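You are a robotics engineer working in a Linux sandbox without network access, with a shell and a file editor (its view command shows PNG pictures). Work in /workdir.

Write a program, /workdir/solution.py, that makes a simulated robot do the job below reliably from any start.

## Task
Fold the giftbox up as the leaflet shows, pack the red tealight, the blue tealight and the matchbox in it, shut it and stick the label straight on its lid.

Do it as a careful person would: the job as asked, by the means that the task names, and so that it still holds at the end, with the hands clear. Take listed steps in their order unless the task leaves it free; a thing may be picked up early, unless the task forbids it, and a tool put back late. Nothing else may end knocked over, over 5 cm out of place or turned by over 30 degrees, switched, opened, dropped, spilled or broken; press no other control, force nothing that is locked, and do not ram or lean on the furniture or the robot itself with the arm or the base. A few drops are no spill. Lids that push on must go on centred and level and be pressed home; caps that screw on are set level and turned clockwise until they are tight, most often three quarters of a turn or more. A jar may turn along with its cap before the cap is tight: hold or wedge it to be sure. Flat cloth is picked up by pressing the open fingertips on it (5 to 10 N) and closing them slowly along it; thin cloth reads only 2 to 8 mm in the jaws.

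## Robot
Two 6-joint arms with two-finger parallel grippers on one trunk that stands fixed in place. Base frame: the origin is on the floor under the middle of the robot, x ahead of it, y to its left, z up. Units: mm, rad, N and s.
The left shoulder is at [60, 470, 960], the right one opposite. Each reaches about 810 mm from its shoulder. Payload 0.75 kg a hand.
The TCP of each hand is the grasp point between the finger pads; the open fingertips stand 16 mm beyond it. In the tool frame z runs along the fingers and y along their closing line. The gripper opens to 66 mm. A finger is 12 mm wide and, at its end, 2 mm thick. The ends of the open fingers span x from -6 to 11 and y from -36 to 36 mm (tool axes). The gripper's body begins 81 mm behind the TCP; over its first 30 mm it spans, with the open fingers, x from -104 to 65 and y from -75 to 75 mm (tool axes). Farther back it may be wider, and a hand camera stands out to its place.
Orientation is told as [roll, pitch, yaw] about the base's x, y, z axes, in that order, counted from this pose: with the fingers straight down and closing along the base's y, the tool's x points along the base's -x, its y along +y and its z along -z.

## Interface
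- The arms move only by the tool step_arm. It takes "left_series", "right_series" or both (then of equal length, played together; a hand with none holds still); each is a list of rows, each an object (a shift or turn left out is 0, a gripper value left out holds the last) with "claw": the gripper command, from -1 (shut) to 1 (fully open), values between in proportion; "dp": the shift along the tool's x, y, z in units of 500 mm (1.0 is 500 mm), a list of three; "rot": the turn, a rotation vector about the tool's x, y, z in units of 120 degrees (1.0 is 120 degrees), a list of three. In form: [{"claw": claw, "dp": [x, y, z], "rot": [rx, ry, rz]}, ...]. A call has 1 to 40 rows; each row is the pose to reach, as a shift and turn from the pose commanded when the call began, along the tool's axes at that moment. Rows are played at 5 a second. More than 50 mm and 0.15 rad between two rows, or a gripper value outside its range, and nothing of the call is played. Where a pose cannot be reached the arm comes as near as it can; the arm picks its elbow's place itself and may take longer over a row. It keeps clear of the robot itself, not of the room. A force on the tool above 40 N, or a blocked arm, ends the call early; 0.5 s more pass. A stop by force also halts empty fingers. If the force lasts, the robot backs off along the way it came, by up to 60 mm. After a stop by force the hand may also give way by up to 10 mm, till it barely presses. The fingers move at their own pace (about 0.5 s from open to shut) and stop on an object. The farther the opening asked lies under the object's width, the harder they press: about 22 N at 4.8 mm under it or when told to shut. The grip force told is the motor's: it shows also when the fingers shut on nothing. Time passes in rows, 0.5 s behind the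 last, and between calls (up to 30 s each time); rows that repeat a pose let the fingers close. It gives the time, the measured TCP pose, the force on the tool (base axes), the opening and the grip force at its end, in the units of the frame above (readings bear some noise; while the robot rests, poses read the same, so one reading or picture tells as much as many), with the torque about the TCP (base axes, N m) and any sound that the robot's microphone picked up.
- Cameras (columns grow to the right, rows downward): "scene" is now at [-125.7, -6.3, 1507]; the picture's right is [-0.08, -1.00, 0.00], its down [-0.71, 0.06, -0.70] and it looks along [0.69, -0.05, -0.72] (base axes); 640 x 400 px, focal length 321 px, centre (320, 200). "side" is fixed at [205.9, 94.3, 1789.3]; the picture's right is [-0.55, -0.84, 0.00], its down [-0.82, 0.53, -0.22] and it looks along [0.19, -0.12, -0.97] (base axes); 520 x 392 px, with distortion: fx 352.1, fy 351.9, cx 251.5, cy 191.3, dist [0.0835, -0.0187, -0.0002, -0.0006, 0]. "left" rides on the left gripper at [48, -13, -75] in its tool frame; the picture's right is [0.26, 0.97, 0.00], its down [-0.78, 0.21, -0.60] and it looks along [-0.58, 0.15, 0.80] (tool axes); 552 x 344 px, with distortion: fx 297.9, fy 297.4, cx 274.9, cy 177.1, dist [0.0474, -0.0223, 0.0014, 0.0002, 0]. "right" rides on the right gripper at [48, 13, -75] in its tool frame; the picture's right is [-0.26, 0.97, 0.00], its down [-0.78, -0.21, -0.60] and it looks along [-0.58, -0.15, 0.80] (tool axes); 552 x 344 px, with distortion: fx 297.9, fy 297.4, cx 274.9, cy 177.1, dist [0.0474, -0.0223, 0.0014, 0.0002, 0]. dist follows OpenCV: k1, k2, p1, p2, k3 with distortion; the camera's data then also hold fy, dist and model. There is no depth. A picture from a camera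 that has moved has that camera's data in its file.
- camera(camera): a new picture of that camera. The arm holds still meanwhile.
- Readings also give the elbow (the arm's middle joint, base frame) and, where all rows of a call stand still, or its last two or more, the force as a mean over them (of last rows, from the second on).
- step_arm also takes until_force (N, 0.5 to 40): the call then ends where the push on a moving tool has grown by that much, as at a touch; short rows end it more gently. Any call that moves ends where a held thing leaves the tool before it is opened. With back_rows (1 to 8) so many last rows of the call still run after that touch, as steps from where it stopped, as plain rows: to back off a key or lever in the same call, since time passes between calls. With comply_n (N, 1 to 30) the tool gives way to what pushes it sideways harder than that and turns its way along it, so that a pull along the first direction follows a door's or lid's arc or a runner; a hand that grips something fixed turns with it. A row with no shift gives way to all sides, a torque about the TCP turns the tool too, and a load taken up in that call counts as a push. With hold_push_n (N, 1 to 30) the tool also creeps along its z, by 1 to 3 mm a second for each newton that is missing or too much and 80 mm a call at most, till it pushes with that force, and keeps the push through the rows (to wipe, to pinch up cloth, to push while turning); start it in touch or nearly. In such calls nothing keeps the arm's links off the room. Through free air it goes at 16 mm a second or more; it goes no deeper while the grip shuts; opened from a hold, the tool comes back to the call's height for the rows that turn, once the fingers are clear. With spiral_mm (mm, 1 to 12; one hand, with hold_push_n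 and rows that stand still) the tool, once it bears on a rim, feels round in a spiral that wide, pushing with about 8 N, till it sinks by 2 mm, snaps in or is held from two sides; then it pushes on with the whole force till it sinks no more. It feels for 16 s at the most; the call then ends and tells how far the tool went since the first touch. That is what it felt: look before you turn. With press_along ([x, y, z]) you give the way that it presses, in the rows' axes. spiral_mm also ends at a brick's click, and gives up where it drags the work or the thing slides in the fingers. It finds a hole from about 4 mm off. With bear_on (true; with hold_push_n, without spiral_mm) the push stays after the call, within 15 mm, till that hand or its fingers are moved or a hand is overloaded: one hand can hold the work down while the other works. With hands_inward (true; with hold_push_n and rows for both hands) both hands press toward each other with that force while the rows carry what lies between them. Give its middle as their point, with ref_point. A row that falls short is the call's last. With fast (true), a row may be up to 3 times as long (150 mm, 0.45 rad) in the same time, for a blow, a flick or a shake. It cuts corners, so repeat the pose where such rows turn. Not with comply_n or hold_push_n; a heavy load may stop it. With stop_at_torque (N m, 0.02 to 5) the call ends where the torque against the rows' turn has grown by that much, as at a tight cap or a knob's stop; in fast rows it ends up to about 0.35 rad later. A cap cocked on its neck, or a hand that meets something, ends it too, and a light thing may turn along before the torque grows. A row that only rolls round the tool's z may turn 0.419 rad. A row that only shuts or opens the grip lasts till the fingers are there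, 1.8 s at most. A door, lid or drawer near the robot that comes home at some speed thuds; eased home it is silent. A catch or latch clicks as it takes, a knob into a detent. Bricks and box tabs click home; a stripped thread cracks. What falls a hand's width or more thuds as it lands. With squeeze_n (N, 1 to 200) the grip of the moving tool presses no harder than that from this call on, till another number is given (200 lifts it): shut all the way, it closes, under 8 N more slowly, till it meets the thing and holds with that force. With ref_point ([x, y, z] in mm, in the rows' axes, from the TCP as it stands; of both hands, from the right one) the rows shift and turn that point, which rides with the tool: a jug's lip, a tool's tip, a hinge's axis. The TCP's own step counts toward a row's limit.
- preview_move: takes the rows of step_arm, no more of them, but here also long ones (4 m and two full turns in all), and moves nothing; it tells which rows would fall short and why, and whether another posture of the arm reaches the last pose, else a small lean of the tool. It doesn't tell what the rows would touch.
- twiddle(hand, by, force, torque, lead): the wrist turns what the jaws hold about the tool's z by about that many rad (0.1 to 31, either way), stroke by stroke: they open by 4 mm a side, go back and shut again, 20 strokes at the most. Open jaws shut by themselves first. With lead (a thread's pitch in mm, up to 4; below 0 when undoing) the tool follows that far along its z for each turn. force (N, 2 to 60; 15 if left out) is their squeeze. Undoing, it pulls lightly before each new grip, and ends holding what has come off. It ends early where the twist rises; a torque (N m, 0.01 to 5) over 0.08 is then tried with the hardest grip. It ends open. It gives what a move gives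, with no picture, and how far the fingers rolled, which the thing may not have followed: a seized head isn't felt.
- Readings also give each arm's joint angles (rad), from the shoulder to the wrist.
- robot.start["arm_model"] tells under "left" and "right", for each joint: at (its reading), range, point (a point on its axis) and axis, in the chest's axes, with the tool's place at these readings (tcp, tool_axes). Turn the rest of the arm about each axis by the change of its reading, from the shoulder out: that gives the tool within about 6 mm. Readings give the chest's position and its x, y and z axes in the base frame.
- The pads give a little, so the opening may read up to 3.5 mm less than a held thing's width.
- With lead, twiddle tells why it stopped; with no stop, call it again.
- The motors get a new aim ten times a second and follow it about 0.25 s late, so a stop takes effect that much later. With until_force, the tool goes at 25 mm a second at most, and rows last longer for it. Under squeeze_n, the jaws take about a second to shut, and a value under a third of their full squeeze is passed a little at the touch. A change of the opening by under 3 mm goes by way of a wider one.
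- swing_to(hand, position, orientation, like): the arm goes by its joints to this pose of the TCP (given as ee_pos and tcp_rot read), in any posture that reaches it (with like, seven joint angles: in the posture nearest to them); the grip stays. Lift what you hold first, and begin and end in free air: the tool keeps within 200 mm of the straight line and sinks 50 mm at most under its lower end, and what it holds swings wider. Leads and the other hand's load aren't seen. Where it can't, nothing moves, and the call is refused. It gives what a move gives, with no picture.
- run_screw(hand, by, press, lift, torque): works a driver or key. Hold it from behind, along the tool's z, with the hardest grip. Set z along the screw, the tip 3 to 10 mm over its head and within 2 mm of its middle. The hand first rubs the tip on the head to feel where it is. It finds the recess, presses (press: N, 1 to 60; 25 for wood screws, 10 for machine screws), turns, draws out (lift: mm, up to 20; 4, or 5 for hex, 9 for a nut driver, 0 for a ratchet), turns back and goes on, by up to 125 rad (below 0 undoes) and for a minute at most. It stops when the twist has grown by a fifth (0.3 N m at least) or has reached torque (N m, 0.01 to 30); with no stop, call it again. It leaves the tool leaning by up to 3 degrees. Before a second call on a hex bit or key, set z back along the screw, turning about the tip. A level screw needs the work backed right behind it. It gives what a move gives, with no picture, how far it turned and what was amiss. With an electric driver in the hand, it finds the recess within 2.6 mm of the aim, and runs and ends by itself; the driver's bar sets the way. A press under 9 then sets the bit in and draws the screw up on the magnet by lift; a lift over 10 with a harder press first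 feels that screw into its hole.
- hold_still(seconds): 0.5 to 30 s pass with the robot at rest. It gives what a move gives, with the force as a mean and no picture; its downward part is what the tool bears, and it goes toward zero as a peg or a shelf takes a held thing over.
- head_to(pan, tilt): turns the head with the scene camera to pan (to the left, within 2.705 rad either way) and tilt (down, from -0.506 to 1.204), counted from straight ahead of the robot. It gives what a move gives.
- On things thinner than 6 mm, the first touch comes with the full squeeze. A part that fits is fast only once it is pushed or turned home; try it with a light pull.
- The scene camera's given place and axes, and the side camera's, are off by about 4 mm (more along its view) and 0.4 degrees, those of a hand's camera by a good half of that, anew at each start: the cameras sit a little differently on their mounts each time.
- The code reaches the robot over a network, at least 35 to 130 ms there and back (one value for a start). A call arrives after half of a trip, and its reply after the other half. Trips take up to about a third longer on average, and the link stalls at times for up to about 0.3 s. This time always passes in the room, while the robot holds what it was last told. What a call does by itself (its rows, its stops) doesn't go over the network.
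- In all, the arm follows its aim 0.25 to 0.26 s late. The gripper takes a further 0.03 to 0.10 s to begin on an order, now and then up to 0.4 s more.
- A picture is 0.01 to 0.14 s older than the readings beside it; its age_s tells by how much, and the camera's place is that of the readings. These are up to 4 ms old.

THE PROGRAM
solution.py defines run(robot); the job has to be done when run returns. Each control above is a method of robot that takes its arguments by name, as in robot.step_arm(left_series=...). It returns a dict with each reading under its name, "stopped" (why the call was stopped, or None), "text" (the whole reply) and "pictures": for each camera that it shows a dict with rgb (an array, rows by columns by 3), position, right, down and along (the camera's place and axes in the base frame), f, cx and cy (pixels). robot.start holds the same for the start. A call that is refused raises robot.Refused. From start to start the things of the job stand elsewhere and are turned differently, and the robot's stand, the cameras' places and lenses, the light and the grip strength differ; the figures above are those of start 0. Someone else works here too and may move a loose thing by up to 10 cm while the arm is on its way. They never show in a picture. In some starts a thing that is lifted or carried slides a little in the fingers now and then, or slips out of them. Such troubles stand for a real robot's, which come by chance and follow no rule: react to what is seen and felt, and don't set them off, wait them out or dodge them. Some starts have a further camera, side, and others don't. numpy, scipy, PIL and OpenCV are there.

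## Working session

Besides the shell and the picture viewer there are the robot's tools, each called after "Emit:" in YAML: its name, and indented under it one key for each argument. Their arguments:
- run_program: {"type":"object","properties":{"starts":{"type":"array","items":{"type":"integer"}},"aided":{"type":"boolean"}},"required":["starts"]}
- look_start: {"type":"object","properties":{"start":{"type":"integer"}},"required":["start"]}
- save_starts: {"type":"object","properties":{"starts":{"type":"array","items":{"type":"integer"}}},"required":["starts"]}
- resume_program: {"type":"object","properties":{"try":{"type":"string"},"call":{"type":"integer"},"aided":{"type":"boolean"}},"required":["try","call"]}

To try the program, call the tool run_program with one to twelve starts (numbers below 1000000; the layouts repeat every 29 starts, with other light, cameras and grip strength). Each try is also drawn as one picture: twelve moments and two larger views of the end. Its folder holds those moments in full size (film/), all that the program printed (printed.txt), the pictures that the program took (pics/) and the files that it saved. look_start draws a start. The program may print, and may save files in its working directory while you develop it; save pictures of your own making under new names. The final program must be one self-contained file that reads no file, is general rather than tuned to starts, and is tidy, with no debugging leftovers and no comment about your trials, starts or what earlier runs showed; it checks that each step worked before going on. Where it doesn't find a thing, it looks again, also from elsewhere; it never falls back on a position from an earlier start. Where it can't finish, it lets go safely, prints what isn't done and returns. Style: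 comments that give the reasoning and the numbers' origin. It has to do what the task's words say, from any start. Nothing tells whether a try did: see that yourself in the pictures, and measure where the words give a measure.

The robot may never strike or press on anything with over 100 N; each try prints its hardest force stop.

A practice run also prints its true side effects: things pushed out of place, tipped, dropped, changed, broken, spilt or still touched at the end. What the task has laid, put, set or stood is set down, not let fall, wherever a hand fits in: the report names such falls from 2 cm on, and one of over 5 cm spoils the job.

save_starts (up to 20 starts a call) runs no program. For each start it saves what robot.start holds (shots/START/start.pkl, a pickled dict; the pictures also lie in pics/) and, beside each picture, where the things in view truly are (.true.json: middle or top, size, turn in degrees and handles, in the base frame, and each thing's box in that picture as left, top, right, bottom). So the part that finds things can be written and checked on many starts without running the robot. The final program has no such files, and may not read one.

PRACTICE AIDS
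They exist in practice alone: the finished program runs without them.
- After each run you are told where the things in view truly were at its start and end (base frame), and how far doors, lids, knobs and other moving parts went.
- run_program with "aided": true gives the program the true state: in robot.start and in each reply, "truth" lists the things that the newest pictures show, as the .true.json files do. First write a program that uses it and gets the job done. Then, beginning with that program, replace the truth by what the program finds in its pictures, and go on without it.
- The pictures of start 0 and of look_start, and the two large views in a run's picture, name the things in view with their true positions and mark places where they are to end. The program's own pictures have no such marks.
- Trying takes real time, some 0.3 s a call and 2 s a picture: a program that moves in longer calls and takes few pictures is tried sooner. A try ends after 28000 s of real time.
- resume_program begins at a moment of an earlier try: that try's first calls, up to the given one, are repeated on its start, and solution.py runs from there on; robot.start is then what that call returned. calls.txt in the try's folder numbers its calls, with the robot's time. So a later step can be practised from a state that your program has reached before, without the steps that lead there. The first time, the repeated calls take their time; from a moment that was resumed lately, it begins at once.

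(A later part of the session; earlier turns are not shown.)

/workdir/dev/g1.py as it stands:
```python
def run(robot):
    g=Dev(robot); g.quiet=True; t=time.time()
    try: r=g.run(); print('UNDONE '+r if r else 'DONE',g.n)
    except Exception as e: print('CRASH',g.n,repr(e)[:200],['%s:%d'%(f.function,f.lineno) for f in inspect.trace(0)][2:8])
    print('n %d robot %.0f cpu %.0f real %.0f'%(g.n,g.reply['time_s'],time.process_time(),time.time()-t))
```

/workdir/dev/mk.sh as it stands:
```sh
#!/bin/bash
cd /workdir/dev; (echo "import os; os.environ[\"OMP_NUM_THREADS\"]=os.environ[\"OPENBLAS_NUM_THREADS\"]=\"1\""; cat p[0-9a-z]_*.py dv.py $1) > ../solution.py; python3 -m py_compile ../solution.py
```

```bash
cd /workdir; grep -n "def \|^[A-Z_]* = " dev/p9_fold.py; sed -n '1,150p' dev/p9_fold.py; sed -n '405,442p' dev/p9_fold.py; sed -n '470,500p' dev/p9_fold.py; dev/mk.sh g1.py
```

```text
5:def arc(start, end, step=8):
10:def flap_angles(side, outer, bend, share=0.8):
16:def flap_pose(side, outer, bend, share=0.8):
20:def jaws_at(side, point, lean, skew=0, spin=0, width=0, finger=0, depth=0):
32:def flap_end(side, outer, bend, share=0.8):
38:def flap_grip(side, outer, bend, skew, y, spin=0, out=0):
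45:def rolled(angle, y, T, lift=0):
60:    def __init__(self, side, crease, panel, spot, leans, opening=0, finger=0, face=-1):
65:    def key(self, box, angle, off=0, push=0):
76:PUSHES = ((90, -1, (-21, 0, 0), (178, -43.5, 0), (0, -1, 0), (0, 28, 0)),
81:TILTS = {"front": (-15, 15, (50, -75), (5, -10, 0), 52, 8, 28),
83:FRONT_STROKE = Stroke(-1, "front", "front", (35, -84),
85:BACK_STROKE = Stroke(-1, "back", "tuck", (88, 195), {
88:EAR_LEANS = {"back ear": {15: (38, 14, 0), 35: (40, 2, 0), 52: (42, -9, 0), 70: (36, -10, 0), 90: (15, -12, -5),
92:WING_LEANS = {0: (8, -5, 180), 20: (5, -20, 180), 40: (5, -28, 180), 60: (5, -42, 180), 80: (5, -56, 180),
103:    def do(self, hand, keys, speed=60, **options):
109:    def here(self, hand):
113:    def approach(self, hand, T, opening, coming_from):
119:    def withdraw(self, hand, *ways, opening=None, speed=100):
123:    def wait(self, seconds):
126:    def press(self, hand, T, force, opening=0):
137:    def pin(self, hand, spot, lean, force=25, height=CARD, opening=0):
141:    def bring(self, creases, least, step, side, *arguments):
143:        def short():
155:    def sweep(self, stroke, start, end, speed=90, push=0):
159:    def set_folds(self, angles):
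163:    def pinch(self, hand, T):
169:    def turn_blank(self, by):
176:        def beside_middle(angle, offset, lean):
180:        def pusher(angle, off=0, z=1, push=0, down=0):
184:        def pivot(angle):
196:    def drag_blank(self, place):
206:    def release_blank(self):
212:    def hold_blank(self):
216:    def crease_flap(self, side):
231:        def key(x, z, lean, press=0, down=0):
254:    def take_flap(self, side, skew, y, spin):
256:        def pad(bend):
270:    def break_wall(self, side, wall):
272:        def tilt(start, end, lift=0):
290:    def raise_front(self, side):
302:    def raise_back(self, side):
316:    def lean_out(self, side, wall):
329:    def hold_floor(self, side):
338:    def fold_ear(self, side, name):
354:    def right_walls(self, side):
364:    def raise_outer(self, side):
366:        def grip(outer, bend, opening=0, out=0):
378:    def lock_side(self, side):
390:        def key(outer, bend, reach, lean, width=None, off=0):
407:        def squeeze(lean, rows=1, force=0, aside=0):
427:    def press_home(self, side):
437:    def hold_rim(self, side):
443:    def fold_tuck(self, side):
448:        def grip(angle, opening=0):
472:    def fold_wing(self, side):


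# ---------------------------------------------------------------- folding the tray

def arc(start, end, step=8):
    """Angles from after `start` up to `end`."""
    return np.linspace(start, end, int(abs(end - start) / step) + 2)[1:]


def flap_angles(side, outer, bend, share=0.8):
    """A side flap with its outer wall at `outer`; `share` of the `bend` after it is in the top crease."""
    top = min(share * bend, 90)
    return {("outer", side): outer, ("top", side): top, ("inner", side): bend - top}


def flap_pose(side, outer, bend, share=0.8):
    return panel_poses(flap_angles(side, outer, bend, share))["inner", side]


def jaws_at(side, point, lean, skew=0, spin=0, width=0, finger=0, depth=0):
    """The pose for jaws that close across a side wall.

    The hand leans outward by `lean` and toward the front by `skew`. `point` (outward, Y, Z) is
    taken by the lower corner of the outer (1) or inner (-1) finger's pad, `depth` from its end.
    """
    R = ry(side * lean * DEG) @ rx(skew * DEG) @ orient(0, 0, side * spin)
    corner = -np.sign(R[2, 0]) * min(4.7, abs(skew))
    on_pad = TIP + [corner, finger * np.sign(side * R[0, 1]) * width / 2, -depth]
    return frame(R, np.multiply(point, [side, 1, 1]) - R @ on_pad)


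def flap_end(side, outer, bend, share=0.8):
    """How far out and how high the end of a side flap is."""
    x, _, z = apply(flap_pose(side, outer, bend, share), [side * 215, 0, 0])
    return side * x, z


def flap_grip(side, outer, bend, skew, y, spin=0, out=0):
    """The pose that pinches a flap's inner wall in its middle, or lies `out` mm short of that."""
    P = flap_pose(side, outer, bend)
    R = ry(side * (90 - outer - bend) * DEG) @ rx(skew * DEG) @ orient(0, 0, spin)
    return frame(R, apply(P, [side * 192, y, CARD / 2]) - R @ [4.5, 0, 12 + out])


def rolled(angle, y, T, lift=0):
    """T turned about the crease that runs along X at y, and lifted off the table a little."""
    pivot, R = np.array([0, y, CARD / 2]), rx(angle * DEG)
    return frame(R, pivot + R @ ([0, 0, lift] - pivot)) @ T


class Stroke:
    """A finger that pushes a panel round a crease.

    `spot` is where it touches, on the flat blank, and `leans` tells the hand's lean at some angles;
    a lean may be followed by how far the finger has slid from the spot by then, inward and toward
    the front. The leans are those that keep the hand farthest from the box, the table and the
    joints' limits.
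    """

    def __init__(self, side, crease, panel, spot, leans, opening=0, finger=0, face=-1):
        self.side, self.hand = side, side_hand(side)
        self.crease, self.panel, self.spot, self.leans = crease, panel, (side * spot[0], spot[1]), leans
        self.opening, self.finger, self.face = opening, side * finger, face

    def key(self, box, angle, off=0, push=0):
        P = panel_poses({**box.angles, self.crease: angle})[self.panel]
        *lean, inward, forward = np.r_[lean_at(self.leans, angle), 0, 0][:5]
        spot = (self.spot[0] - self.side * inward, self.spot[1] - forward)
        T = touch(P, self.panel, spot, mirrored(lean, self.side), self.opening, self.finger, self.face)
        return shifted(T, self.face * off * P[:3, 2]), self.opening, -self.face * push * P[:3, 2]


# The flat blank is pushed round anticlockwise by edges that lie nearly along the radius. For each: the
# angle left to turn where the hand's reach ends, the hand's side and lean, a point of the edge, the way
# outward, and how far the other hand leads the middle against the push, as the soft arms yield to it.
PUSHES = ((90, -1, (-21, 0, 0), (178, -43.5, 0), (0, -1, 0), (0, 28, 0)),
          (34, 1, (15, 0, -30), (133, 111.5, 0), (0.77, -0.64, 0), (-10, 18, 0)),
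          (-6, -1, (-24, -14, 0), (-178, 43.5, 0), (0, 1, 0), (10, 10, 0)))
# For each long wall: the skew and Y of the grip on the flap, where and with what lean the wall is held
# down, how far and how long the rest is tilted, and how far the crease then springs back.
TILTS = {"front": (-15, 15, (50, -75), (5, -10, 0), 52, 8, 28),
         "back": (42, -15, (85, 78), (37, 10, 10), -62, 15, -36)}
FRONT_STROKE = Stroke(-1, "front", "front", (35, -84),
                      {22: (13, -22, 93), 50: (17, -15, 93), 75: (20, -12, 92), 100: (20, -10, 92)}, 34, 1)
BACK_STROKE = Stroke(-1, "back", "tuck", (88, 195), {
    21: (58, -6, 88, 0, 0), 42: (60, -6, 78, 4, 0), 60: (58, 10, 70, 11, 0), 90: (35, 15, 65, 16, 0),
    120: (15, 5, 65, 16, 0), 136: (15, 5, 65, 16, 10), 146: (15, 5, 65, 16, 88)})
EAR_LEANS = {"back ear": {15: (38, 14, 0), 35: (40, 2, 0), 52: (42, -9, 0), 70: (36, -10, 0), 90: (15, -12, -5),
                          110: (5, -22, -20), 145: (7, -31, -29)},
             "front ear": {30: (5, 0, 170), 55: (15, 0, 170), 80: (5, -10, 150), 105: (15, -10, 170),
                           130: (5, -10, 185), 150: (5, 0, 170)}}
WING_LEANS = {0: (8, -5, 180), 20: (5, -20, 180), 40: (5, -28, 180), 60: (5, -42, 180), 80: (5, -56, 180),
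              100: (5, -68, 180)}


class Folder(Worker):
    """Folds the blank into a tray.

    A crease springs back to about 0.6 of the angle that it was held at, once it has had some
    15 s to set, so whatever is to stand upright by itself is first bent to about 145 degrees.
    """

    def do(self, hand, keys, speed=60, **options):
        """Move through keys in box axes: (pose, opening) or (pose, opening, push)."""
        B = self.box.frame
        return self.move({hand: [(B @ key[0], claw_for(key[1]), B[:3, :3] @ key[2] if key[2:] else None)
                                 for key in keys]}, speed, **options)

    def here(self, hand):
        """The pose that a hand was last sent to, in box axes."""
        return inverse(self.box.frame) @ self.arms[hand].goal

    def approach(self, hand, T, opening, coming_from):
        """To T (box axes), with the last bit from the given offset, and exactly."""
        self.travel(hand, self.box.frame @ shifted(T, coming_from), claw_for(opening))
        self.do(hand, [(T, opening)], 120, free=True)
        self.settle(hand)

    def withdraw(self, hand, *ways, opening=None, speed=100):
        T, opening = self.here(hand), 33 * (self.arms[hand].claw + 1) if opening is None else opening
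        self.do(hand, [(T, opening)] + [(shifted(T, way), opening) for way in ways], speed)

    def wait(self, seconds):
        self.call("hold_still", seconds=seconds)

    def press(self, hand, T, force, opening=0):
        """Hold the card down with the fingertips, unless they are doing so at this pose already."""
        arm, push = self.arms[hand], np.array([0, 0, -force])
        if hand in self.pinning and np.abs(self.pinning[hand] - self.box.frame @ T).max() < 5:
            if arm.adrift:
                self.swing(hand, self.pinning[hand], push)
            return
        self.approach(hand, shifted(T, [0, 0, 6]), opening, [0, 0, 12])
        self.pinning[hand] = self.box.frame @ T
        self.do(hand, [(T, opening), (T, opening, push)], 30)

    def pin(self, hand, spot, lean, force=25, height=CARD, opening=0):
        """25 N keep the card from sliding under a stroke."""
        self.press(hand, tip_at((*spot, height + 2), mirrored(lean, MIRROR[hand])), force, opening)

    def bring(self, creases, least, step, side, *arguments):
        """Repeat a step until the pictures show the creases' angles to add up to `least`."""
        def short():
            return least - sum(self.box[name] for name in creases)

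        for _ in range(3):
            self.attempt(step, side, *arguments)
            self.look(side, HIGH if creases[0] in ("lid", "tuck", ("wing", side)) else LOW, creases)
            self.note("RETRY" if short() > 0 else "ok", step.__name__, side, [round(self.box[name]) for name in creases])
            if short() <= 0:
        self.note("down")

        def squeeze(lean, rows=1, force=0, aside=0):
            return [(shifted(key(90, 180, 26, lean)[0], [side * aside, 0, 0]), 3.5, [0, 0, -force])] * rows

        self.do(hand, squeeze(4, 8) + squeeze(0, 4))
        self.note("squeezed")
        if self.arms[hand].opening > 8:  # both walls with the ear between them measure 6 mm
            self.do(hand, squeeze(16, 5) + squeeze(0, 3), 40)
            self.note("rocked")
        for aside, lean in ((0, 0), (-1.5, -4), (1.5, -4)):
            if "click" not in self.heard:
                self.do(hand, squeeze(0, 1, 10, aside) + squeeze(0, 1, 20, aside) + squeeze(lean, 4, 30, aside)
                        + squeeze(0, 1, 10) + squeeze(0))
                self.note("seated")
        T = self.here(hand)
        self.do(hand, [(T, 20)] * 4)
        self.withdraw(hand, [0, -8, 45], [0, -30, 85])
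        self.set_folds(flap_angles(side, 90, 180))
        for arm in self.arms.values():
            arm.adrift = True            # the robot slackens both arms when the jaws snap home

    def press_home(self, side):
        """A tab that stands in its slot without having clicked is pushed home from above."""
        hand = side_hand(side)
        self.hold_floor(side)
        T = tip_at((side * 111, -8, RIM + 2), mirrored((0, -15, 90), side))
        self.approach(hand, shifted(T, [0, 0, 6]), 0, [0, 0, 15])
        self.do(hand, [(T, 0)] + [(T, 0, [0, 0, -force]) for force in (10, 10, 20, 20, 25, 25, 10, 0)], 30)
        self.note("pressed home")
        self.withdraw(hand, [0, -8, 45], [0, -30, 85])

    def hold_rim(self, side):
        """The hand that is not working on this side holds the tray by the top of the other side wall."""
        if side_hand(side) in self.pinning:
            self.look(side, HIGH)
        self.pin(side_hand(-side), (-side * 115, -15), (40, 0, 30), 28, RIM)

        self.box["tuck"] = 67

    def fold_wing(self, side):
        self.hold_rim(side)
        stroke = Stroke(side, ("wing", side), ("wing", side), (138, 143), WING_LEANS)
        start = 45 if self.box["wing", side] > 65 else -10
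        self.approach(stroke.hand, stroke.key(self.box, start, off=8)[0], 0, [side * 30, 0, 15])
        self.sweep(stroke, start, 167, 80)
        self.wait(12)
        self.note("wing held")
        self.sweep(stroke, 167, 76)
        self.withdraw(stroke.hand, [side * 25, -15, 10])
        self.box["wing", side] = 95
```

Emit:
run_program:
  starts: [2902,2917]
  aided: true

```text
start 2902: the program ran to its end; ended at 1402 s after 661 calls; force stops 0; side effects: none; picture: runs/104_start2902/film.png
truly, at the start (base frame, mm): giftbox middle [333.0, -27.0, 749.0], turned -90.0 degrees; red tealight middle [400.0, 288.0, 759.0], turned -120.0 degrees; giftbox inside top [337.0, -27.0, 750.0], turned -90.0 degrees; blue tealight middle [547.0, 230.0, 759.0], turned 167.0 degrees; matchbox middle [420.0, 198.0, 756.0], turned -56.0 degrees; label middle [386.0, -332.0, 823.0], turned -90.0 degrees; giftbox right outer wall middle [333.0, -167.0, 749.0], turned to 0.0 degrees (shut 90.0, open 0.0); giftbox back wall middle [402.0, -27.0, 749.0], turned to -0.0 degrees (shut 90.0, open 0.0); giftbox right back ear middle [400.0, -160.0, 749.0], turned to 0.0 degrees (shut 90.0, open 0.0); green project board middle [398.0, -27.0, 744.0], turned -90.0 degrees; giftbox front wall middle [263.0, -27.0, 749.0], turned to 0.0 degrees (shut 90.0, open 0.0); giftbox right wall top middle [333.0, -193.0, 749.0], turned to -0.0 degrees (shut 90.0, open 0.0); giftbox right front ear middle [265.0, -160.0, 749.0], turned to -0.0 degrees (shut 90.0, open 0.0); giftbox right inner wall middle [332.0, -218.0, 749.0], turned to -0.0 degrees (shut 90.0, open 0.0); giftbox lid middle [471.0, -28.0, 749.0], turned to -0.0 degrees (shut 90.0, open 0.0);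 giftbox right lid wing middle [472.0, -152.0, 749.0], turned to 0.0 degrees (shut 90.0, open 0.0)
truly, at the end (base frame, mm): giftbox middle [380.0, 53.0, 749.0], turned -89.0 degrees; red tealight middle [382.0, 109.0, 761.0], turned 165.0 degrees; giftbox inside top [384.0, 53.0, 750.0], turned -89.0 degrees; blue tealight middle [382.0, -3.0, 761.0], turned 124.0 degrees; matchbox middle [385.0, 57.0, 758.0], turned 180.0 degrees; label middle [380.0, 33.0, 795.0], turned -89.0 degrees; label feeder middle [440.0, -332.0, 785.0], turned -90.0 degrees; giftbox left wall top middle [378.0, 166.0, 796.0], turned to 89.5 degrees (shut 90.0, open 0.0); giftbox left front ear middle [348.0, 166.0, 773.0], turned to 89.3 degrees (shut 90.0, open 0.0); giftbox left outer wall middle [378.0, 169.0, 773.0], turned to 89.4 degrees (shut 90.0, open 0.0); giftbox left inner wall middle [378.0, 164.0, 773.0], turned to 89.6 degrees (shut 90.0, open 0.0); giftbox left lid wing middle [377.0, 158.0, 777.0], turned to 97.4 degrees (shut 90.0, open 0.0); giftbox left back ear middle [404.0, 167.0, 770.0], turned to 89.4 degrees (shut 90.0, open 0.0); giftbox lid middle [380.0, 53.0, 794.0], turned to 91.1 degrees (shut 90.0, open 0.0); giftbox right wall top middle [382.0, -61.0, 796.0], turned to 89.2 degrees (shut 90.0, open 0.0); giftbox right front ear middle [353.0, -62.0, 773.0], turned to 89.3 degrees (shut 90.0, open 0.0)
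truly, parts that move: giftbox right outer wall turns from 90 (shut) to 0 (open) degrees: 0 at the start, -0.1 to 90.5 on the way, 89.4 at the end; giftbox back wall turns from 90 (shut) to 0 (open) degrees: -0 at the start, -0.1 to 152.7 on the way, 91.6 at the end; giftbox right back ear turns from 90 (shut) to 0 (open) degrees: 0 at the start, -28.7 to 144.6 on the way, 89.6 at the end; giftbox front wall turns from 90 (shut) to 0 (open) degrees: 0 at the start, -0.1 to 150.6 on the way, 82.6 at the end; giftbox right wall top turns from 90 (shut) to 0 (open) degrees: -0 at the start, -0.6 to 97.7 on the way, 89.2 at the end; giftbox right front ear turns from 90 (shut) to 0 (open) degrees: -0 at the start, -31.9 to 150.3 on the way, 89.3 at the end; giftbox right inner wall turns from 90 (shut) to 0 (open) degrees: -0 at the start, -0 to 104.3 on the way, 89.9 at the end; giftbox lid turns from 90 (shut) to 0 (open) degrees: -0 at the start, -2.5 to 91.1 on the way, 91.1 at the end
DONE 661
n 661 robot 1402 cpu 88 real 2585

start 2917: the program ran to its end; ended at 1413 s after 648 calls; force stops 0; side effects: none; picture: runs/104_start2917/film.png
truly, at the start (base frame, mm): giftbox middle [386.0, -76.0, 749.0], turned -90.0 degrees; red tealight middle [395.0, 269.0, 759.0], turned -133.0 degrees; giftbox inside top [390.0, -76.0, 750.0], turned -90.0 degrees; blue tealight middle [290.0, 139.0, 759.0], turned 104.0 degrees; matchbox middle [482.0, 130.0, 756.0], turned 129.0 degrees; label middle [442.0, -380.0, 823.0], turned -90.0 degrees; giftbox front wall middle [317.0, -76.0, 749.0], turned to 0.0 degrees (shut 90.0, open 0.0); giftbox left front ear middle [318.0, 57.0, 749.0], turned to -0.0 degrees (shut 90.0, open 0.0); giftbox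 right front ear middle [319.0, -209.0, 749.0], turned to -0.0 degrees (shut 90.0, open 0.0); giftbox left wall top middle [385.0, 90.0, 749.0], turned to -0.0 degrees (shut 90.0, open 0.0); giftbox left outer wall middle [385.0, 64.0, 749.0], turned to 0.0 degrees (shut 90.0, open 0.0); giftbox left inner wall middle [385.0, 115.0, 749.0], turned to -0.0 degrees (shut 90.0, open 0.0); giftbox right outer wall middle [387.0, -215.0, 749.0], turned to 0.0 degrees (shut 90.0, open 0.0); giftbox right wall top middle [387.0, -241.0, 749.0], turned to -0.0 degrees (shut 90.0, open 0.0); giftbox left back ear middle [453.0, 58.0, 749.0], turned to 0.0 degrees (shut 90.0, open 0.0); giftbox back wall middle [456.0, -75.0, 749.0], turned to -0.0 degrees (shut 90.0, open 0.0)
truly, at the end (base frame, mm): giftbox middle [381.0, 17.0, 749.0], turned -89.0 degrees; red tealight middle [383.0, 75.0, 761.0], turned 152.0 degrees; giftbox inside top [385.0, 17.0, 750.0], turned -89.0 degrees; blue tealight middle [384.0, -38.0, 761.0], turned 72.0 degrees; matchbox middle [386.0, 19.0, 758.0], turned 0.0 degrees; label middle [379.0, 0.0, 795.0], turned -88.0 degrees; label feeder middle [495.0, -379.0, 785.0], turned -90.0 degrees; giftbox left wall top middle [379.0, 131.0, 796.0], turned to 91.0 degrees (shut 90.0, open 0.0); giftbox left front ear middle [350.0, 131.0, 773.0], turned to 89.3 degrees (shut 90.0, open 0.0); giftbox left outer wall middle [379.0, 133.0, 773.0], turned to 89.4 degrees (shut 90.0, open 0.0); giftbox left inner wall middle [379.0, 128.0, 773.0], turned to 88.1 degrees (shut 90.0, open 0.0); giftbox left lid wing middle [379.0, 122.0, 777.0], turned to 100.4 degrees (shut 90.0, open 0.0); giftbox right wall top middle [383.0, -96.0, 796.0], turned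 to 87.7 degrees (shut 90.0, open 0.0); giftbox left back ear middle [405.0, 131.0, 770.0], turned to 89.4 degrees (shut 90.0, open 0.0); giftbox right front ear middle [353.0, -97.0, 773.0], turned to 89.3 degrees (shut 90.0, open 0.0); giftbox right outer wall middle [383.0, -99.0, 773.0], turned to 89.4 degrees (shut 90.0, open 0.0)
truly, parts that move: giftbox front wall turns from 90 (shut) to 0 (open) degrees: 0 at the start, 0 to 149.4 on the way, 83 at the end; giftbox left front ear turns from 90 (shut) to 0 (open) degrees: -0 at the start, -27.7 to 148.8 on the way, 89.3 at the end; giftbox right front ear turns from 90 (shut) to 0 (open) degrees: -0 at the start, -27.7 to 149.7 on the way, 89.3 at the end; giftbox left wall top turns from 90 (shut) to 0 (open) degrees: -0 at the start, -0 to 98.5 on the way, 91 at the end; giftbox left outer wall turns from 90 (shut) to 0 (open) degrees: 0 at the start, 0 to 90.5 on the way, 89.4 at the end; giftbox left inner wall turns from 90 (shut) to 0 (open) degrees: -0 at the start, -0 to 103.3 on the way, 88.1 at the end; giftbox right outer wall turns from 90 (shut) to 0 (open) degrees: 0 at the start, -0.1 to 90.5 on the way, 89.4 at the end; giftbox right wall top turns from 90 (shut) to 0 (open) degrees: -0 at the start, -0.6 to 96.8 on the way, 87.7 at the end
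DONE 648
n 648 robot 1413 cpu 90 real 2464
```

```bash
cd /workdir; cp final_a.py solution.py; for s in 2902 2917; do echo == $s; grep -n "" runs/104_start$s/log.txt | awk '/wing held/{f=1} f' | head -26 | cut -d: -f2- | cut -c1-190; done; ls runs/104_start2902/state_*.pkl | tail -14 | tr '\n' ' '; ls runs/104_start2917/state_*.pkl | tail -14 | tr '\n' ' '
```

```text
== 2902
545 wing held t1134 r e[-1.4  0.1 -2.1] F[ 4 -2  2] o0.1 | Rwing 161, lid -2
552 look:  t1145 r e[-1.6  1.3  3.9] F[-3  1 -1] o66.1 | Rwing 96
552 ok fold_wing 1 [94] t1145 r e[-1.6  1.3  3.9] F[-3  1 -1] o66.1 | 
558 look:  t1159 l e[-0.7 -0.5 -3.2] F[-2 -4 -1] o66.1 | 
573 pinched t1177 l e[ 0.4  0.5 -0.9] F[4 4 1] o0.8 | 
574 turned t1182 l e[ 1.2 -1.7 -0.4] F[ 1 -1  3] o0.8 | lid 1, tuck 77
575 opened t1185 l e[ 0.3  0.2 -0.3] F[0 1 6] o34.5 | lid 9, tuck 67
577 tuck held t1200 l e[1.3 2.1 2.5] F[-2 -2  5] o34.4 | lid 6, tuck 115
584 look:  t1212 l e[-0.9 -0.1 -1.7] F[-1 -4 -2] o66.0 | b 89, lid 2, tuck 68
584 ok fold_tuck -1 [65] t1212 l e[-0.9 -0.1 -1.7] F[-1 -4 -2] o66.0 | 
590 wing held t1240 l e[ 0.7 -0.7 -0.3] F[-3 -2  2] o0.0 | Lwing 163, box off [ 0.9  1.9 -1.1] t0, lid -2
597 look:  t1253 l e[ 0.3  0.6 -1.3] F[-2 -4 -1] o65.9 | Lwing 98, b 92, box off [ 1.2 -0.6 -0.1] t0
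597 ok fold_wing -1 [94] t1253 l e[ 0.3  0.6 -1.3] F[-2 -4 -1] o65.9 | box off [ 1.2 -0.6 -0.1] t0
605 glance:  t1263 l e[-0.2  3.   1.8] F[-4 -1  2] o62.3 | lid 40
606 tuck bent t1270 l e[ 3.2 -5.4 -0.1] F[3 1 1] o23.5 | lid 50, tuck 111
607 tuck in t1275 l e[ 3.2 -3.3  1.1] F[ 1 -1  4] o25.7 | lid 76
608 let go t1279 l e[-0.4  5.6  2.9] F[-4 -1  3] o51.6 | f 82, tuck 96
609 holder off t1282 r e[ 0.7 -0.1  0.2] F[-3  4 -3] o0.0 | 
610 down t1283 l e[-0.8  3.6  2.8] F[0 1 4] o51.4 | lid 87, tuck 91
613 pressed t1306 l e[-1.4  0.5 -1.5] F[-1  0 -2] o51.1 | lid 91, tuck 88
619 look:  t1322 r e[-0.8 -1.7 -1. ] F[-1  0  2] o66.0 | 
624 look:  t1331 l e[ 0.7 -0.3 -1.1] F[-2 -2  0] o66.0 | box off [ 1.5 -0.2 -0.4] t0
624 ok shut 91.88459315388138 t1331 l e[ 0.7 -0.3 -1.1] F[-2 -2  0] o66.0 | box off [ 1.5 -0.2 -0.4] t0
628 label err [0.7 0.5 0.2] [0.8 0.6 0.1] t1339 r e[ 1.3  1.9 -2. ] F[0 1 2] o66.0 | box off [ 1.5 -0.2 -0.4] t0
631 before t1343 r e[-0.7  0.3  0. ] F[ 2  0 -5] o20.4 | box off [ 1.5 -0.2 -0.4] t0
633 pinched t1347 r e[-0.2  1.9  1.7] F[ 0 -1 -1] o0.0 | box off [ 1.5 -0.2 -0.4] t0
== 2917
541 wing held t1152 r e[-2.1 -0.  -0.9] F[ 3 -2  2] o0.0 | Rwing 161, box off [-1.7  0.5  1.6] t1
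548 look:  t1164 r e[-0.3 -0.6 -2.6] F[ 2 -3 -1] o65.7 | Rwing 96, box off [-1.1 -1.3  0.1] t0, lid -1
548 ok fold_wing 1 [94] t1164 r e[-0.3 -0.6 -2.6] F[ 2 -3 -1] o65.7 | box off [-1.1 -1.3  0.1] t0
554 look:  t1178 l e[ 0.2  0.9 -2.9] F[-1 -5 -1] o65.9 | 
563 pinched t1191 l e[-0.5 -0.3 -0.2] F[2 2 0] o1.0 | 
564 turned t1196 l e[ 0.6 -1.4  0.2] F[ 2 -1  3] o1.0 | lid 1, tuck 77
565 opened t1198 l e[ 0.5 -2.6 -0.6] F[-1 -1  5] o34.2 | lid 8, tuck 74
567 tuck held t1214 l e[1.  1.2 1.6] F[-2 -2  5] o34.1 | lid 6, tuck 114
574 look:  t1226 l e[ 0.8  0.1 -1.3] F[-2 -3 -2] o65.7 | b 88, box off [ 0.6 -1.2  0. ] t0, lid 2, tuck 68
574 ok fold_tuck -1 [65] t1226 l e[ 0.8  0.1 -1.3] F[-2 -3 -2] o65.7 | box off [ 0.6 -1.2  0. ] t0
579 wing held t1254 l e[ 2.1  0.2 -1. ] F[-3 -2  2] o0.0 | Lwing 168, lid -2
586 look:  t1266 l e[ 0.4  1.3 -1.7] F[ 0 -1 -1] o66.1 | Lwing 101, b 92, box off [ 0.8 -1.3 -0.4] t0
586 ok fold_wing -1 [97] t1266 l e[ 0.4  1.3 -1.7] F[ 0 -1 -1] o66.1 | box off [ 0.8 -1.3 -0.4] t0
593 glance:  t1276 l e[0.2 2.9 3.1] F[-5 -1  2] o62.3 | lid 42
594 tuck bent t1282 l e[ 4.  -4.3  3.3] F[5 1 1] o22.4 | lid 48, tuck 108
595 tuck in t1288 l e[ 3.1 -2.9  2. ] F[ 1 -1  4] o26.3 | lid 75, tuck 107
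596 let go t1292 l e[-0.5  6.6  2.7] F[-4  0  2] o52.9 | box off [-0.1 -1.8  1. ] t0, f 83, tuck 97
597 holder off t1294 r e[-0.8 -1.  -0.4] F[-2  4 -3] o0.0 | box off [-0.1 -1.8  1. ] t0
598 down t1295 l e[-1.3  4.6  0.7] F[1 2 3] o52.8 | box off [-0.1 -1.8  1. ] t0, lid 88, tuck 90
601 pressed t1318 l e[ 1.  -0.6  0.3] F[ 0  0 -3] o52.4 | box off [-0.1 -1.8  1. ] t0, lid 91, tuck 88
607 look:  t1333 r e[ 1.4 -0.  -1.2] F[0 0 1] o65.8 | box off [-0.4 -1.3  0.9] t0
612 look:  t1342 l e[-0.9 -0.  -1.3] F[-2 -3  0] o65.8 | 
612 ok shut 86.97284652597784 t1342 l e[-0.9 -0.  -1.3] F[-2 -3  0] o65.8 | 
616 label err [ 2.1 -2.4 -0.5] [ 0.4  0.2 -0. ] t1351 r e[-0.8 -1.9 -0.4] F[1 2 2] o65.8 | 
618 before t1354 r e[-0.2 -0.6  0. ] F[-1 -3  2] o19.6 | 
620 pinched t1358 r e[-0.1  0.7  1.9] F[-1 -3  4] o0.0 | 
runs/104_start2902/state_558.pkl runs/104_start2902/state_584.pkl runs/104_start2902/state_597.pkl runs/104_start2902/state_605.pkl runs/104_start2902/state_619.pkl runs/104_start2902/state_624.pkl runs/104_start2902/state_64.pkl runs/104_start2902/state_66.pkl runs/104_start2902/state_68.pkl runs/104_start2902/state_8.pkl runs/104_start2902/state_80.pkl runs/104_start2902/state_82.pkl runs/104_start2902/state_84.pkl runs/104_start2902/state_98.pkl runs/104_start2917/state_548.pkl runs/104_start2917/state_554.pkl runs/104_start2917/state_574.pkl runs/104_start2917/state_586.pkl runs/104_start2917/state_593.pkl runs/104_start2917/state_607.pkl runs/104_start2917/state_612.pkl runs/104_start2917/state_68.pkl runs/104_start2917/state_70.pkl runs/104_start2917/state_72.pkl runs/104_start2917/state_8.pkl runs/104_start2917/state_86.pkl runs/104_start2917/state_88.pkl runs/104_start2917/state_90.pkl 
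```

```bash
cd /workdir; cat dev/p3_rig.py; grep -n "def locate" -A48 dev/p6_sight.py
```

```text
def rows_between(A, B, speed, most=0.12):
    """Rows needed from A to B. A row lasts 0.2 s; a turn counts like the way of the wrist, 200 mm away."""
    way = np.linalg.norm(apply(B, TIP) - apply(A, TIP))
    angle = np.linalg.norm(turn_of(A[:3, :3].T @ B[:3, :3]))
    return max(1, int(np.ceil(max(max(way, 200 * angle) / (0.2 * speed), angle / most) - 1e-6)))


def blend(A, B, share):
    """The pose that far from A to B, with the fingertips on a straight line."""
    R = A[:3, :3] @ turn(share * turn_of(A[:3, :3].T @ B[:3, :3]))
    return frame(R, (1 - share) * apply(A, TIP) + share * apply(B, TIP) - R @ TIP)


class Mishap(Exception):
    """A move did not go as planned. The step can be tried again once the hands have drawn back."""


class Rig:
    """The robot, moved by true tool poses."""

    def __init__(self, robot):
        self.robot = robot
        self.arms = {hand: Arm(hand) for hand in HANDS}
        self.heard = ""
        self.take(robot.start)
        for arm in self.arms.values():
            arm.command, arm.goal = arm.read, arm.pose
            arm.mount = camera_mount(arm.hand, robot.start)

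    def take(self, reply):
        self.reply = reply
        self.heard += reply["text"]
        for arm in self.arms.values():
            arm.take(reply)

    def call(self, name, **arguments):
        try:
            reply = getattr(self.robot, name)(**arguments)
        except self.robot.Refused as refusal:
            self.give_up(str(refusal))
        if "left_ee_pos" in reply:
            self.take(reply)
        return reply

    def swing(self, hand, T, push=np.zeros(3)):
        """Go by the joints to T. Afterwards the commanded pose is known exactly."""
        arm = self.arms[hand]
        q = arm.reading_for(T)
        arm.drag = np.clip((q - arm.q) / arm.REVERSAL, -1, 1)
        command = arm.command_for(q, push)
        reply = self.call("swing_to", hand=hand, position=command[:3, 3].tolist(), like=np.insert(q, 2, 0).tolist(),
                          orientation=Rotation.from_matrix(command[:3, :3] @ DOWN).as_euler("xyz").tolist())
        if reply["stopped"]:
            self.give_up(reply["stopped"])
        arm.command, arm.goal, arm.push, arm.adrift = command, T, push, False

    def give_up(self, why):
        """After a stop, each arm's command lies somewhere in the friction band round the place reached."""
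        for arm in self.arms.values():
            arm.drag, arm.push = np.zeros(6), np.zeros(3)
            arm.command, arm.goal, arm.adrift = arm.command_for(arm.q), arm.pose, True
        raise Mishap(why)

    def play(self, paths, free=False, boost=0, carrying=False):
        """Play paths of (pose, claw, push) for one hand or both."""
        arms, length = [self.arms[hand] for hand in paths], max(len(path) for path in paths.values())
        paths = [path + [path[-1]] * (length - len(path)) for path in paths.values()]
        before, rows, heading = [arm.q for arm in arms], [[(arm.command, arm.claw) for arm in arms]], [0]
        for n, commands in enumerate(zip(*[arm.commands(path, boost) for arm, path in zip(arms, paths)])):
            last = rows[-1]
            parts = max(rows_between(A, B, 230, 0.14) for (A, _), B in zip(last, commands))
            rows += [[(blend(A, B, (k + 1) / parts), path[n][1]) for (A, _), B, path in zip(last, commands, paths)]
                     for k in range(parts)]
            heading += [n] * parts
        for chunk in np.array_split(np.arange(1, len(rows)), (len(rows) + 38) // 40):
            reply = self.call("step_arm", **{arm.hand + "_series": [arm.row(*rows[k][n]) for k in chunk]
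                                             for n, arm in enumerate(arms)})
            stopped = reply["stopped"] or ("out of reach" if "out of reach" in reply["text"] else "")
            number = re.search(r"row (\d+)", stopped)
            reached = chunk[min(int(number.group(1)), len(chunk)) - 1 if number else -1]
            for arm, path, (command, claw) in zip(arms, paths, rows[reached]):
                arm.command, arm.claw = command, claw
                arm.goal, _, arm.push = path[heading[reached]]
            if "left the tool" in stopped and not carrying:
                # Card that gives way between the jaws counts as dropped, and both arms slacken.
                for arm in self.arms.values():
                    self.swing(arm.hand, arm.goal, arm.push)
                if reached + 1 < len(rows):
                    self.play({arm.hand: path[heading[reached + 1]:] for arm, path in zip(arms, paths)})
                return
            if stopped:
                self.give_up(stopped)
        if free:
            for arm, q in zip(arms, before):
                arm.learn(arm.q - q)

    def move(self, keys, speed=150, free=False, **options):
        """keys: for each hand that moves, its keys. Both hands pass their n-th keys together.

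        A key is a pose, (pose, claw) or (pose, claw, push); a claw of None stays as it is.
        """
        paths = {hand: [] for hand in keys}
        state = {hand: (self.arms[hand].goal, self.arms[hand].claw, self.arms[hand].push) for hand in keys}
        for n in range(max(len(k) for k in keys.values())):
            legs = {}
            for hand, its in keys.items():
                key = its[min(n, len(its) - 1)]
                B, claw, push = ((key if isinstance(key, tuple) else (key,)) + (None, None))[:3]
                legs[hand] = (B, state[hand][1] if claw is None else claw, np.zeros(3) if push is None else push)
            count = max(rows_between(state[hand][0], legs[hand][0], speed) for hand in keys)
            for hand, (B, to, harder) in legs.items():
                A, claw, push = state[hand]
                paths[hand] += [(blend(A, B, t), claw + (to - claw) * t, push + (harder - push) * t)
                                for t in np.arange(1, count + 1) / count]
            state = legs
        return self.play(paths, free, **options)

    def miss(self, hand):
        arm = self.arms[hand]
        return apply(arm.goal, TIP) - apply(arm.pose, TIP)

    def settle(self, hand, within=1.2, tries=3):
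        """In free air: nudge until the fingertips are within so many mm of their goal."""
        arm, boost = self.arms[hand], np.zeros(6)
        if arm.adrift:
            self.swing(hand, arm.goal)
        for _ in range(tries):
            if np.linalg.norm(self.miss(hand)) <= within:
                return
            gap = arm.reading_for(arm.goal) - arm.q
            # A joint that stuck although it was driven that way needs a little more.
            boost = np.where(gap * arm.drag > 0, boost + 0.7 * np.clip(gap, -0.5 * DEG, 0.5 * DEG), 0)
            arm.drag = np.zeros(6)
            self.play({hand: [(arm.goal, arm.claw, np.zeros(3))] * 2}, boost=boost)
278:def locate(box, views, doubtful=()):
279-    """Bring the model up to date from pictures. Returns the agreement.
280-
281-    Creases that are `doubtful`, or whose panels do not show where they should, are sought over
282-    their whole range; another state is believed only if it is clearly better than the expected one.
283-    """
284-    def refine(names, reaches):
285-        spread = np.array([12.0 if name in names else 4.0 * (name != "floor") for name in NAMES])
286-        return fit(box, views, [(box.place, box.place.copy(), np.array([6, 6, 2.5 * DEG])),
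287-                                (box.folds, box.folds.copy(), spread)], reaches)
288-
289-    expected = box.place.copy(), box.folds.copy()
290-    matches = refine(doubtful, (12, 7, 4, 3))
291-    if agreement(box, matches) < 0.6:
292-        first = merit(box, views), box.place.copy(), box.folds.copy()
293-        box.place[:], box.folds[:] = expected
294-        slide(box, views[0])
295-        refine(doubtful, (25, 12, 7, 4, 3))
296-        if merit(box, views) < first[0]:
297-            _, box.place[:], box.folds[:] = first
298-    for names, states in CREASE_STATES.items():
299-        numbers, poses = [NAMES.index(name) for name in names], box.poses()
300-        shown, due = 0, 0
301-        for view in views:
302-            match = box.match(view, 3)
303-            own = np.isin(match.panel, numbers)
304-            shown, due = shown + match.weight @ (own & (np.abs(match.misses(poses)) < 2)), due + match.expected @ own
305-        if not set(names) & set(doubtful) and shown > 0.5 * due - 3:
306-            continue
307-        best = merit(box, views) + 8, box.folds.copy()
308-        for state in states:
309-            box.folds[numbers] = state
310-            fit(box, views, [(box.folds, box.folds.copy(), 8.0 * np.isin(range(len(NAMES)), numbers))], (9, 4))
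311-            best = max(best, (merit(box, views), box.folds.copy()), key=lambda choice: choice[0])
312-        box.folds[:] = best[1]
313-    return agreement(box, refine((), (5, 3)))
314-
315-
316-def slide(box, view):
317-    """Seek a box that has been moved: slide and turn its shape over the card-coloured part of a picture."""
318-    points = np.vstack([apply(pose, PANEL_POINTS[name]) for name, pose in panel_poses(box.angles).items()])
319-    points = points[np.unique(np.floor(points / 22), axis=0, return_index=True)[1]]
320-    shifts = np.stack(np.meshgrid(*[np.arange(-120, 121, 6)] * 2, [0]), -1).reshape(-1, 1, 3)
321-    says, best = cv2.GaussianBlur(view.says, (0, 0), 1.5), (-np.inf, None)
322-    for by in np.arange(-30, 31, 5) * DEG:
323-        scores = sample(says, view.project(apply(box.frame @ frame(rz(by)), points) + shifts)).mean(1)
324-        if scores.max() > best[0]:
325-            best = scores.max(), box.place + [*shifts[scores.argmax(), 0, :2], by]
326-    box.place[:] = best[1]
```

```bash
cd /workdir; sed -n '540,606p' runs/103_start2902/calls.txt | awk '{printf "%s:%s:%s ",$1,$2,substr($4,1,4)}'; echo; echo; sed -n '545,606p' runs/104_start2902/calls.txt | awk '{printf "%s:%s:%s ",$1,$2,substr($4,1,4)}'; echo; ls runs/104_start2902/pics | grep png | tail -32 | tr '\n' ' '; echo; ls runs/104_start2917/pics | grep png | tail -32 | tr '\n' ' '; echo; ls -dt runs/* | head -60 | tr '\n' ' '
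cat > /tmp/z.py <<'E'
import cv2,numpy as np,glob,os
rows=[]
def crop(f,c,w=60,h=45,s=5):
    im=cv2.imread(f); x,y=c; o=cv2.resize(im[y-h//2:y+h//2+1,x-w//2:x+w//2],None,fx=s,fy=s,interpolation=cv2.INTER_CUBIC)
    o=(255*(o/255.)**.6).astype(np.uint8); cv2.putText(o,f.split('/')[1][:3]+' '+os.path.basename(f)[:-4],(3,14),0,.5,(0,255,255),1); return o
def hand(f):
    im=cv2.imread(f); o=cv2.resize(im[165:300,150:330],(300,225),interpolation=cv2.INTER_CUBIC); o=(255*(o/255.)**.6).astype(np.uint8); cv2.putText(o,f.split('/')[1][:3]+' '+os.path.basename(f)[:-4],(3,14),0,.5,(0,255,255),1); return o
for run,ns in(('103_start2902',(628,641,648,678)),('103_start2917',(617,628,635,666))):
    rows.append(np.hstack([crop(f'runs/{run}/pics/{n}_scene.png',(350,222)) for n in ns]))
rows.append(np.hstack([hand(f'runs/{r}/pics/{n}_left.png') for r,n in(('103_start2902',627),('103_start2902',640),('103_start2917',616),('103_start2917',627))]))
cv2.imwrite('/tmp/z.png',np.vstack(rows))
E
python3 /tmp/z.py
```

```text
540:1106.6:step 541:1107.6:step 542:1111.4:step 543:1112.4:step 544:1113.4:step 545:1114.3:step 546:1115.3:step 547:1123.1:step 548:1135.7:hold 549:1140.1:step 550:1141.3:step 551:1143.5:step 552:1143.6:came 553:1147.4:step 554:1147.5:came 555:1147.6:came 556:1149.5:step 557:1156.6:step 558:1156.6:came 559:1160.7:step 560:1160.8:came 561:1160.9:came 562:1164.1:step 563:1165.0:step 564:1166.0:step 565:1167.0:step 566:1168.6:step 567:1169.5:step 568:1170.5:step 569:1171.5:step 570:1172.5:step 571:1173.8:step 572:1174.8:step 573:1176.0:step 574:1181.0:step 575:1183.8:step 576:1186.2:step 577:1198.7:hold 578:1202.1:step 579:1203.5:step 580:1207.3:step 581:1207.4:came 582:1211.6:step 583:1211.7:came 584:1211.8:came 585:1216.1:step 586:1217.1:step 587:1218.0:step 588:1219.0:step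 589:1226.8:step 590:1239.4:hold 591:1243.8:step 592:1245.0:step 593:1247.5:step 594:1247.5:came 595:1251.7:step 596:1251.7:came 597:1251.8:came 598:1255.8:step 599:1256.7:step 600:1257.7:step 601:1258.7:step 602:1259.7:step 603:1262.4:step 604:1262.5:came 605:1262.6:came 606:1270.0:step 

545:1133.5:hold 546:1137.9:step 547:1139.1:step 548:1141.3:step 549:1141.4:came 550:1145.2:step 551:1145.3:came 552:1145.4:came 553:1147.6:step 554:1154.8:step 555:1154.9:came 556:1159.0:step 557:1159.0:came 558:1159.2:came 559:1162.5:step 560:1163.3:step 561:1164.2:step 562:1165.2:step 563:1166.2:step 564:1167.2:step 565:1168.8:step 566:1169.6:swin 567:1170.6:step 568:1171.5:step 569:1172.5:step 570:1173.9:step 571:1174.9:step 572:1175.8:step 573:1177.0:step 574:1182.0:step 575:1184.8:step 576:1187.2:step 577:1199.7:hold 578:1203.1:step 579:1204.5:step 580:1208.3:step 581:1208.4:came 582:1212.5:step 583:1212.5:came 584:1212.7:came 585:1217.1:step 586:1218.1:step 587:1219.1:step 588:1220.1:step 589:1227.9:step 590:1240.5:hold 591:1244.9:step 592:1246.1:step 593:1248.5:step 594:1248.6:came 595:1252.7:step 596:1252.8:came 597:1252.8:came 598:1256.7:step 599:1257.7:step 600:1258.6:step 601:1259.6:step 602:1260.6:step 603:1263.4:step 604:1263.4:came 605:1263.5:came 606:1270.1:step 
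557_scene.png 558_right.png 560_left.png 562_left.png 576_left.png 578_right.png 580_right.png 581_scene.png 594_right.png 596_right.png 597_scene.png 600_left.png 602_left.png 603_scene.png 626_left.png 628_left.png 629_scene.png 639_left.png 641_left.png 642_scene.png 649_scene.png 650_left.png 661_right.png 663_right.png 664_scene.png 666_left.png 668_left.png 669_scene.png 671_right.png 673_right.png 687_left.png 704_left.png 
556_scene.png 557_right.png 559_left.png 561_left.png 572_left.png 574_right.png 576_right.png 577_scene.png 590_right.png 592_right.png 593_scene.png 596_left.png 598_left.png 599_scene.png 616_left.png 618_left.png 619_scene.png 628_left.png 630_left.png 631_scene.png 637_scene.png 638_left.png 649_right.png 651_right.png 652_scene.png 654_left.png 656_left.png 657_scene.png 659_right.png 661_right.png 674_left.png 691_left.png 
runs/104_start2902 runs/104_start2917 runs/103_start2902 runs/103_start2917 runs/103_start2907 runs/103_start2913 runs/103_start2908 runs/103_start2904 runs/103_start2918 runs/103_start2915 runs/103_start2911 runs/103_start2903 runs/103_start2922 runs/103_start2921 runs/102_start2900 runs/102_start2906 runs/102_start2912 runs/102_start2910 runs/102_start2916 runs/102_start2901 runs/102_start2920 runs/102_start2924 runs/102_start2914 runs/102_start2905 runs/102_start2919 runs/102_start2909 runs/101_start290 runs/101_start0 runs/101_start116 runs/101_start203 runs/101_start29 runs/101_start232 runs/101_start319 runs/101_start87 runs/101_start145 runs/101_start261 runs/101_start174 runs/101_start58 runs/100_start13 runs/100_start3 runs/100_start21 runs/100_start15 runs/100_start22 runs/100_start26 runs/100_start11 runs/100_start7 runs/100_start6 runs/100_start4 runs/100_start27 runs/100_start0 runs/099_start28 runs/099_start11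 runs/099_start18 runs/099_start23 runs/099_start17 runs/099_start8 runs/099_start2 runs/099_start24 runs/099_start25 runs/099_start7 
```

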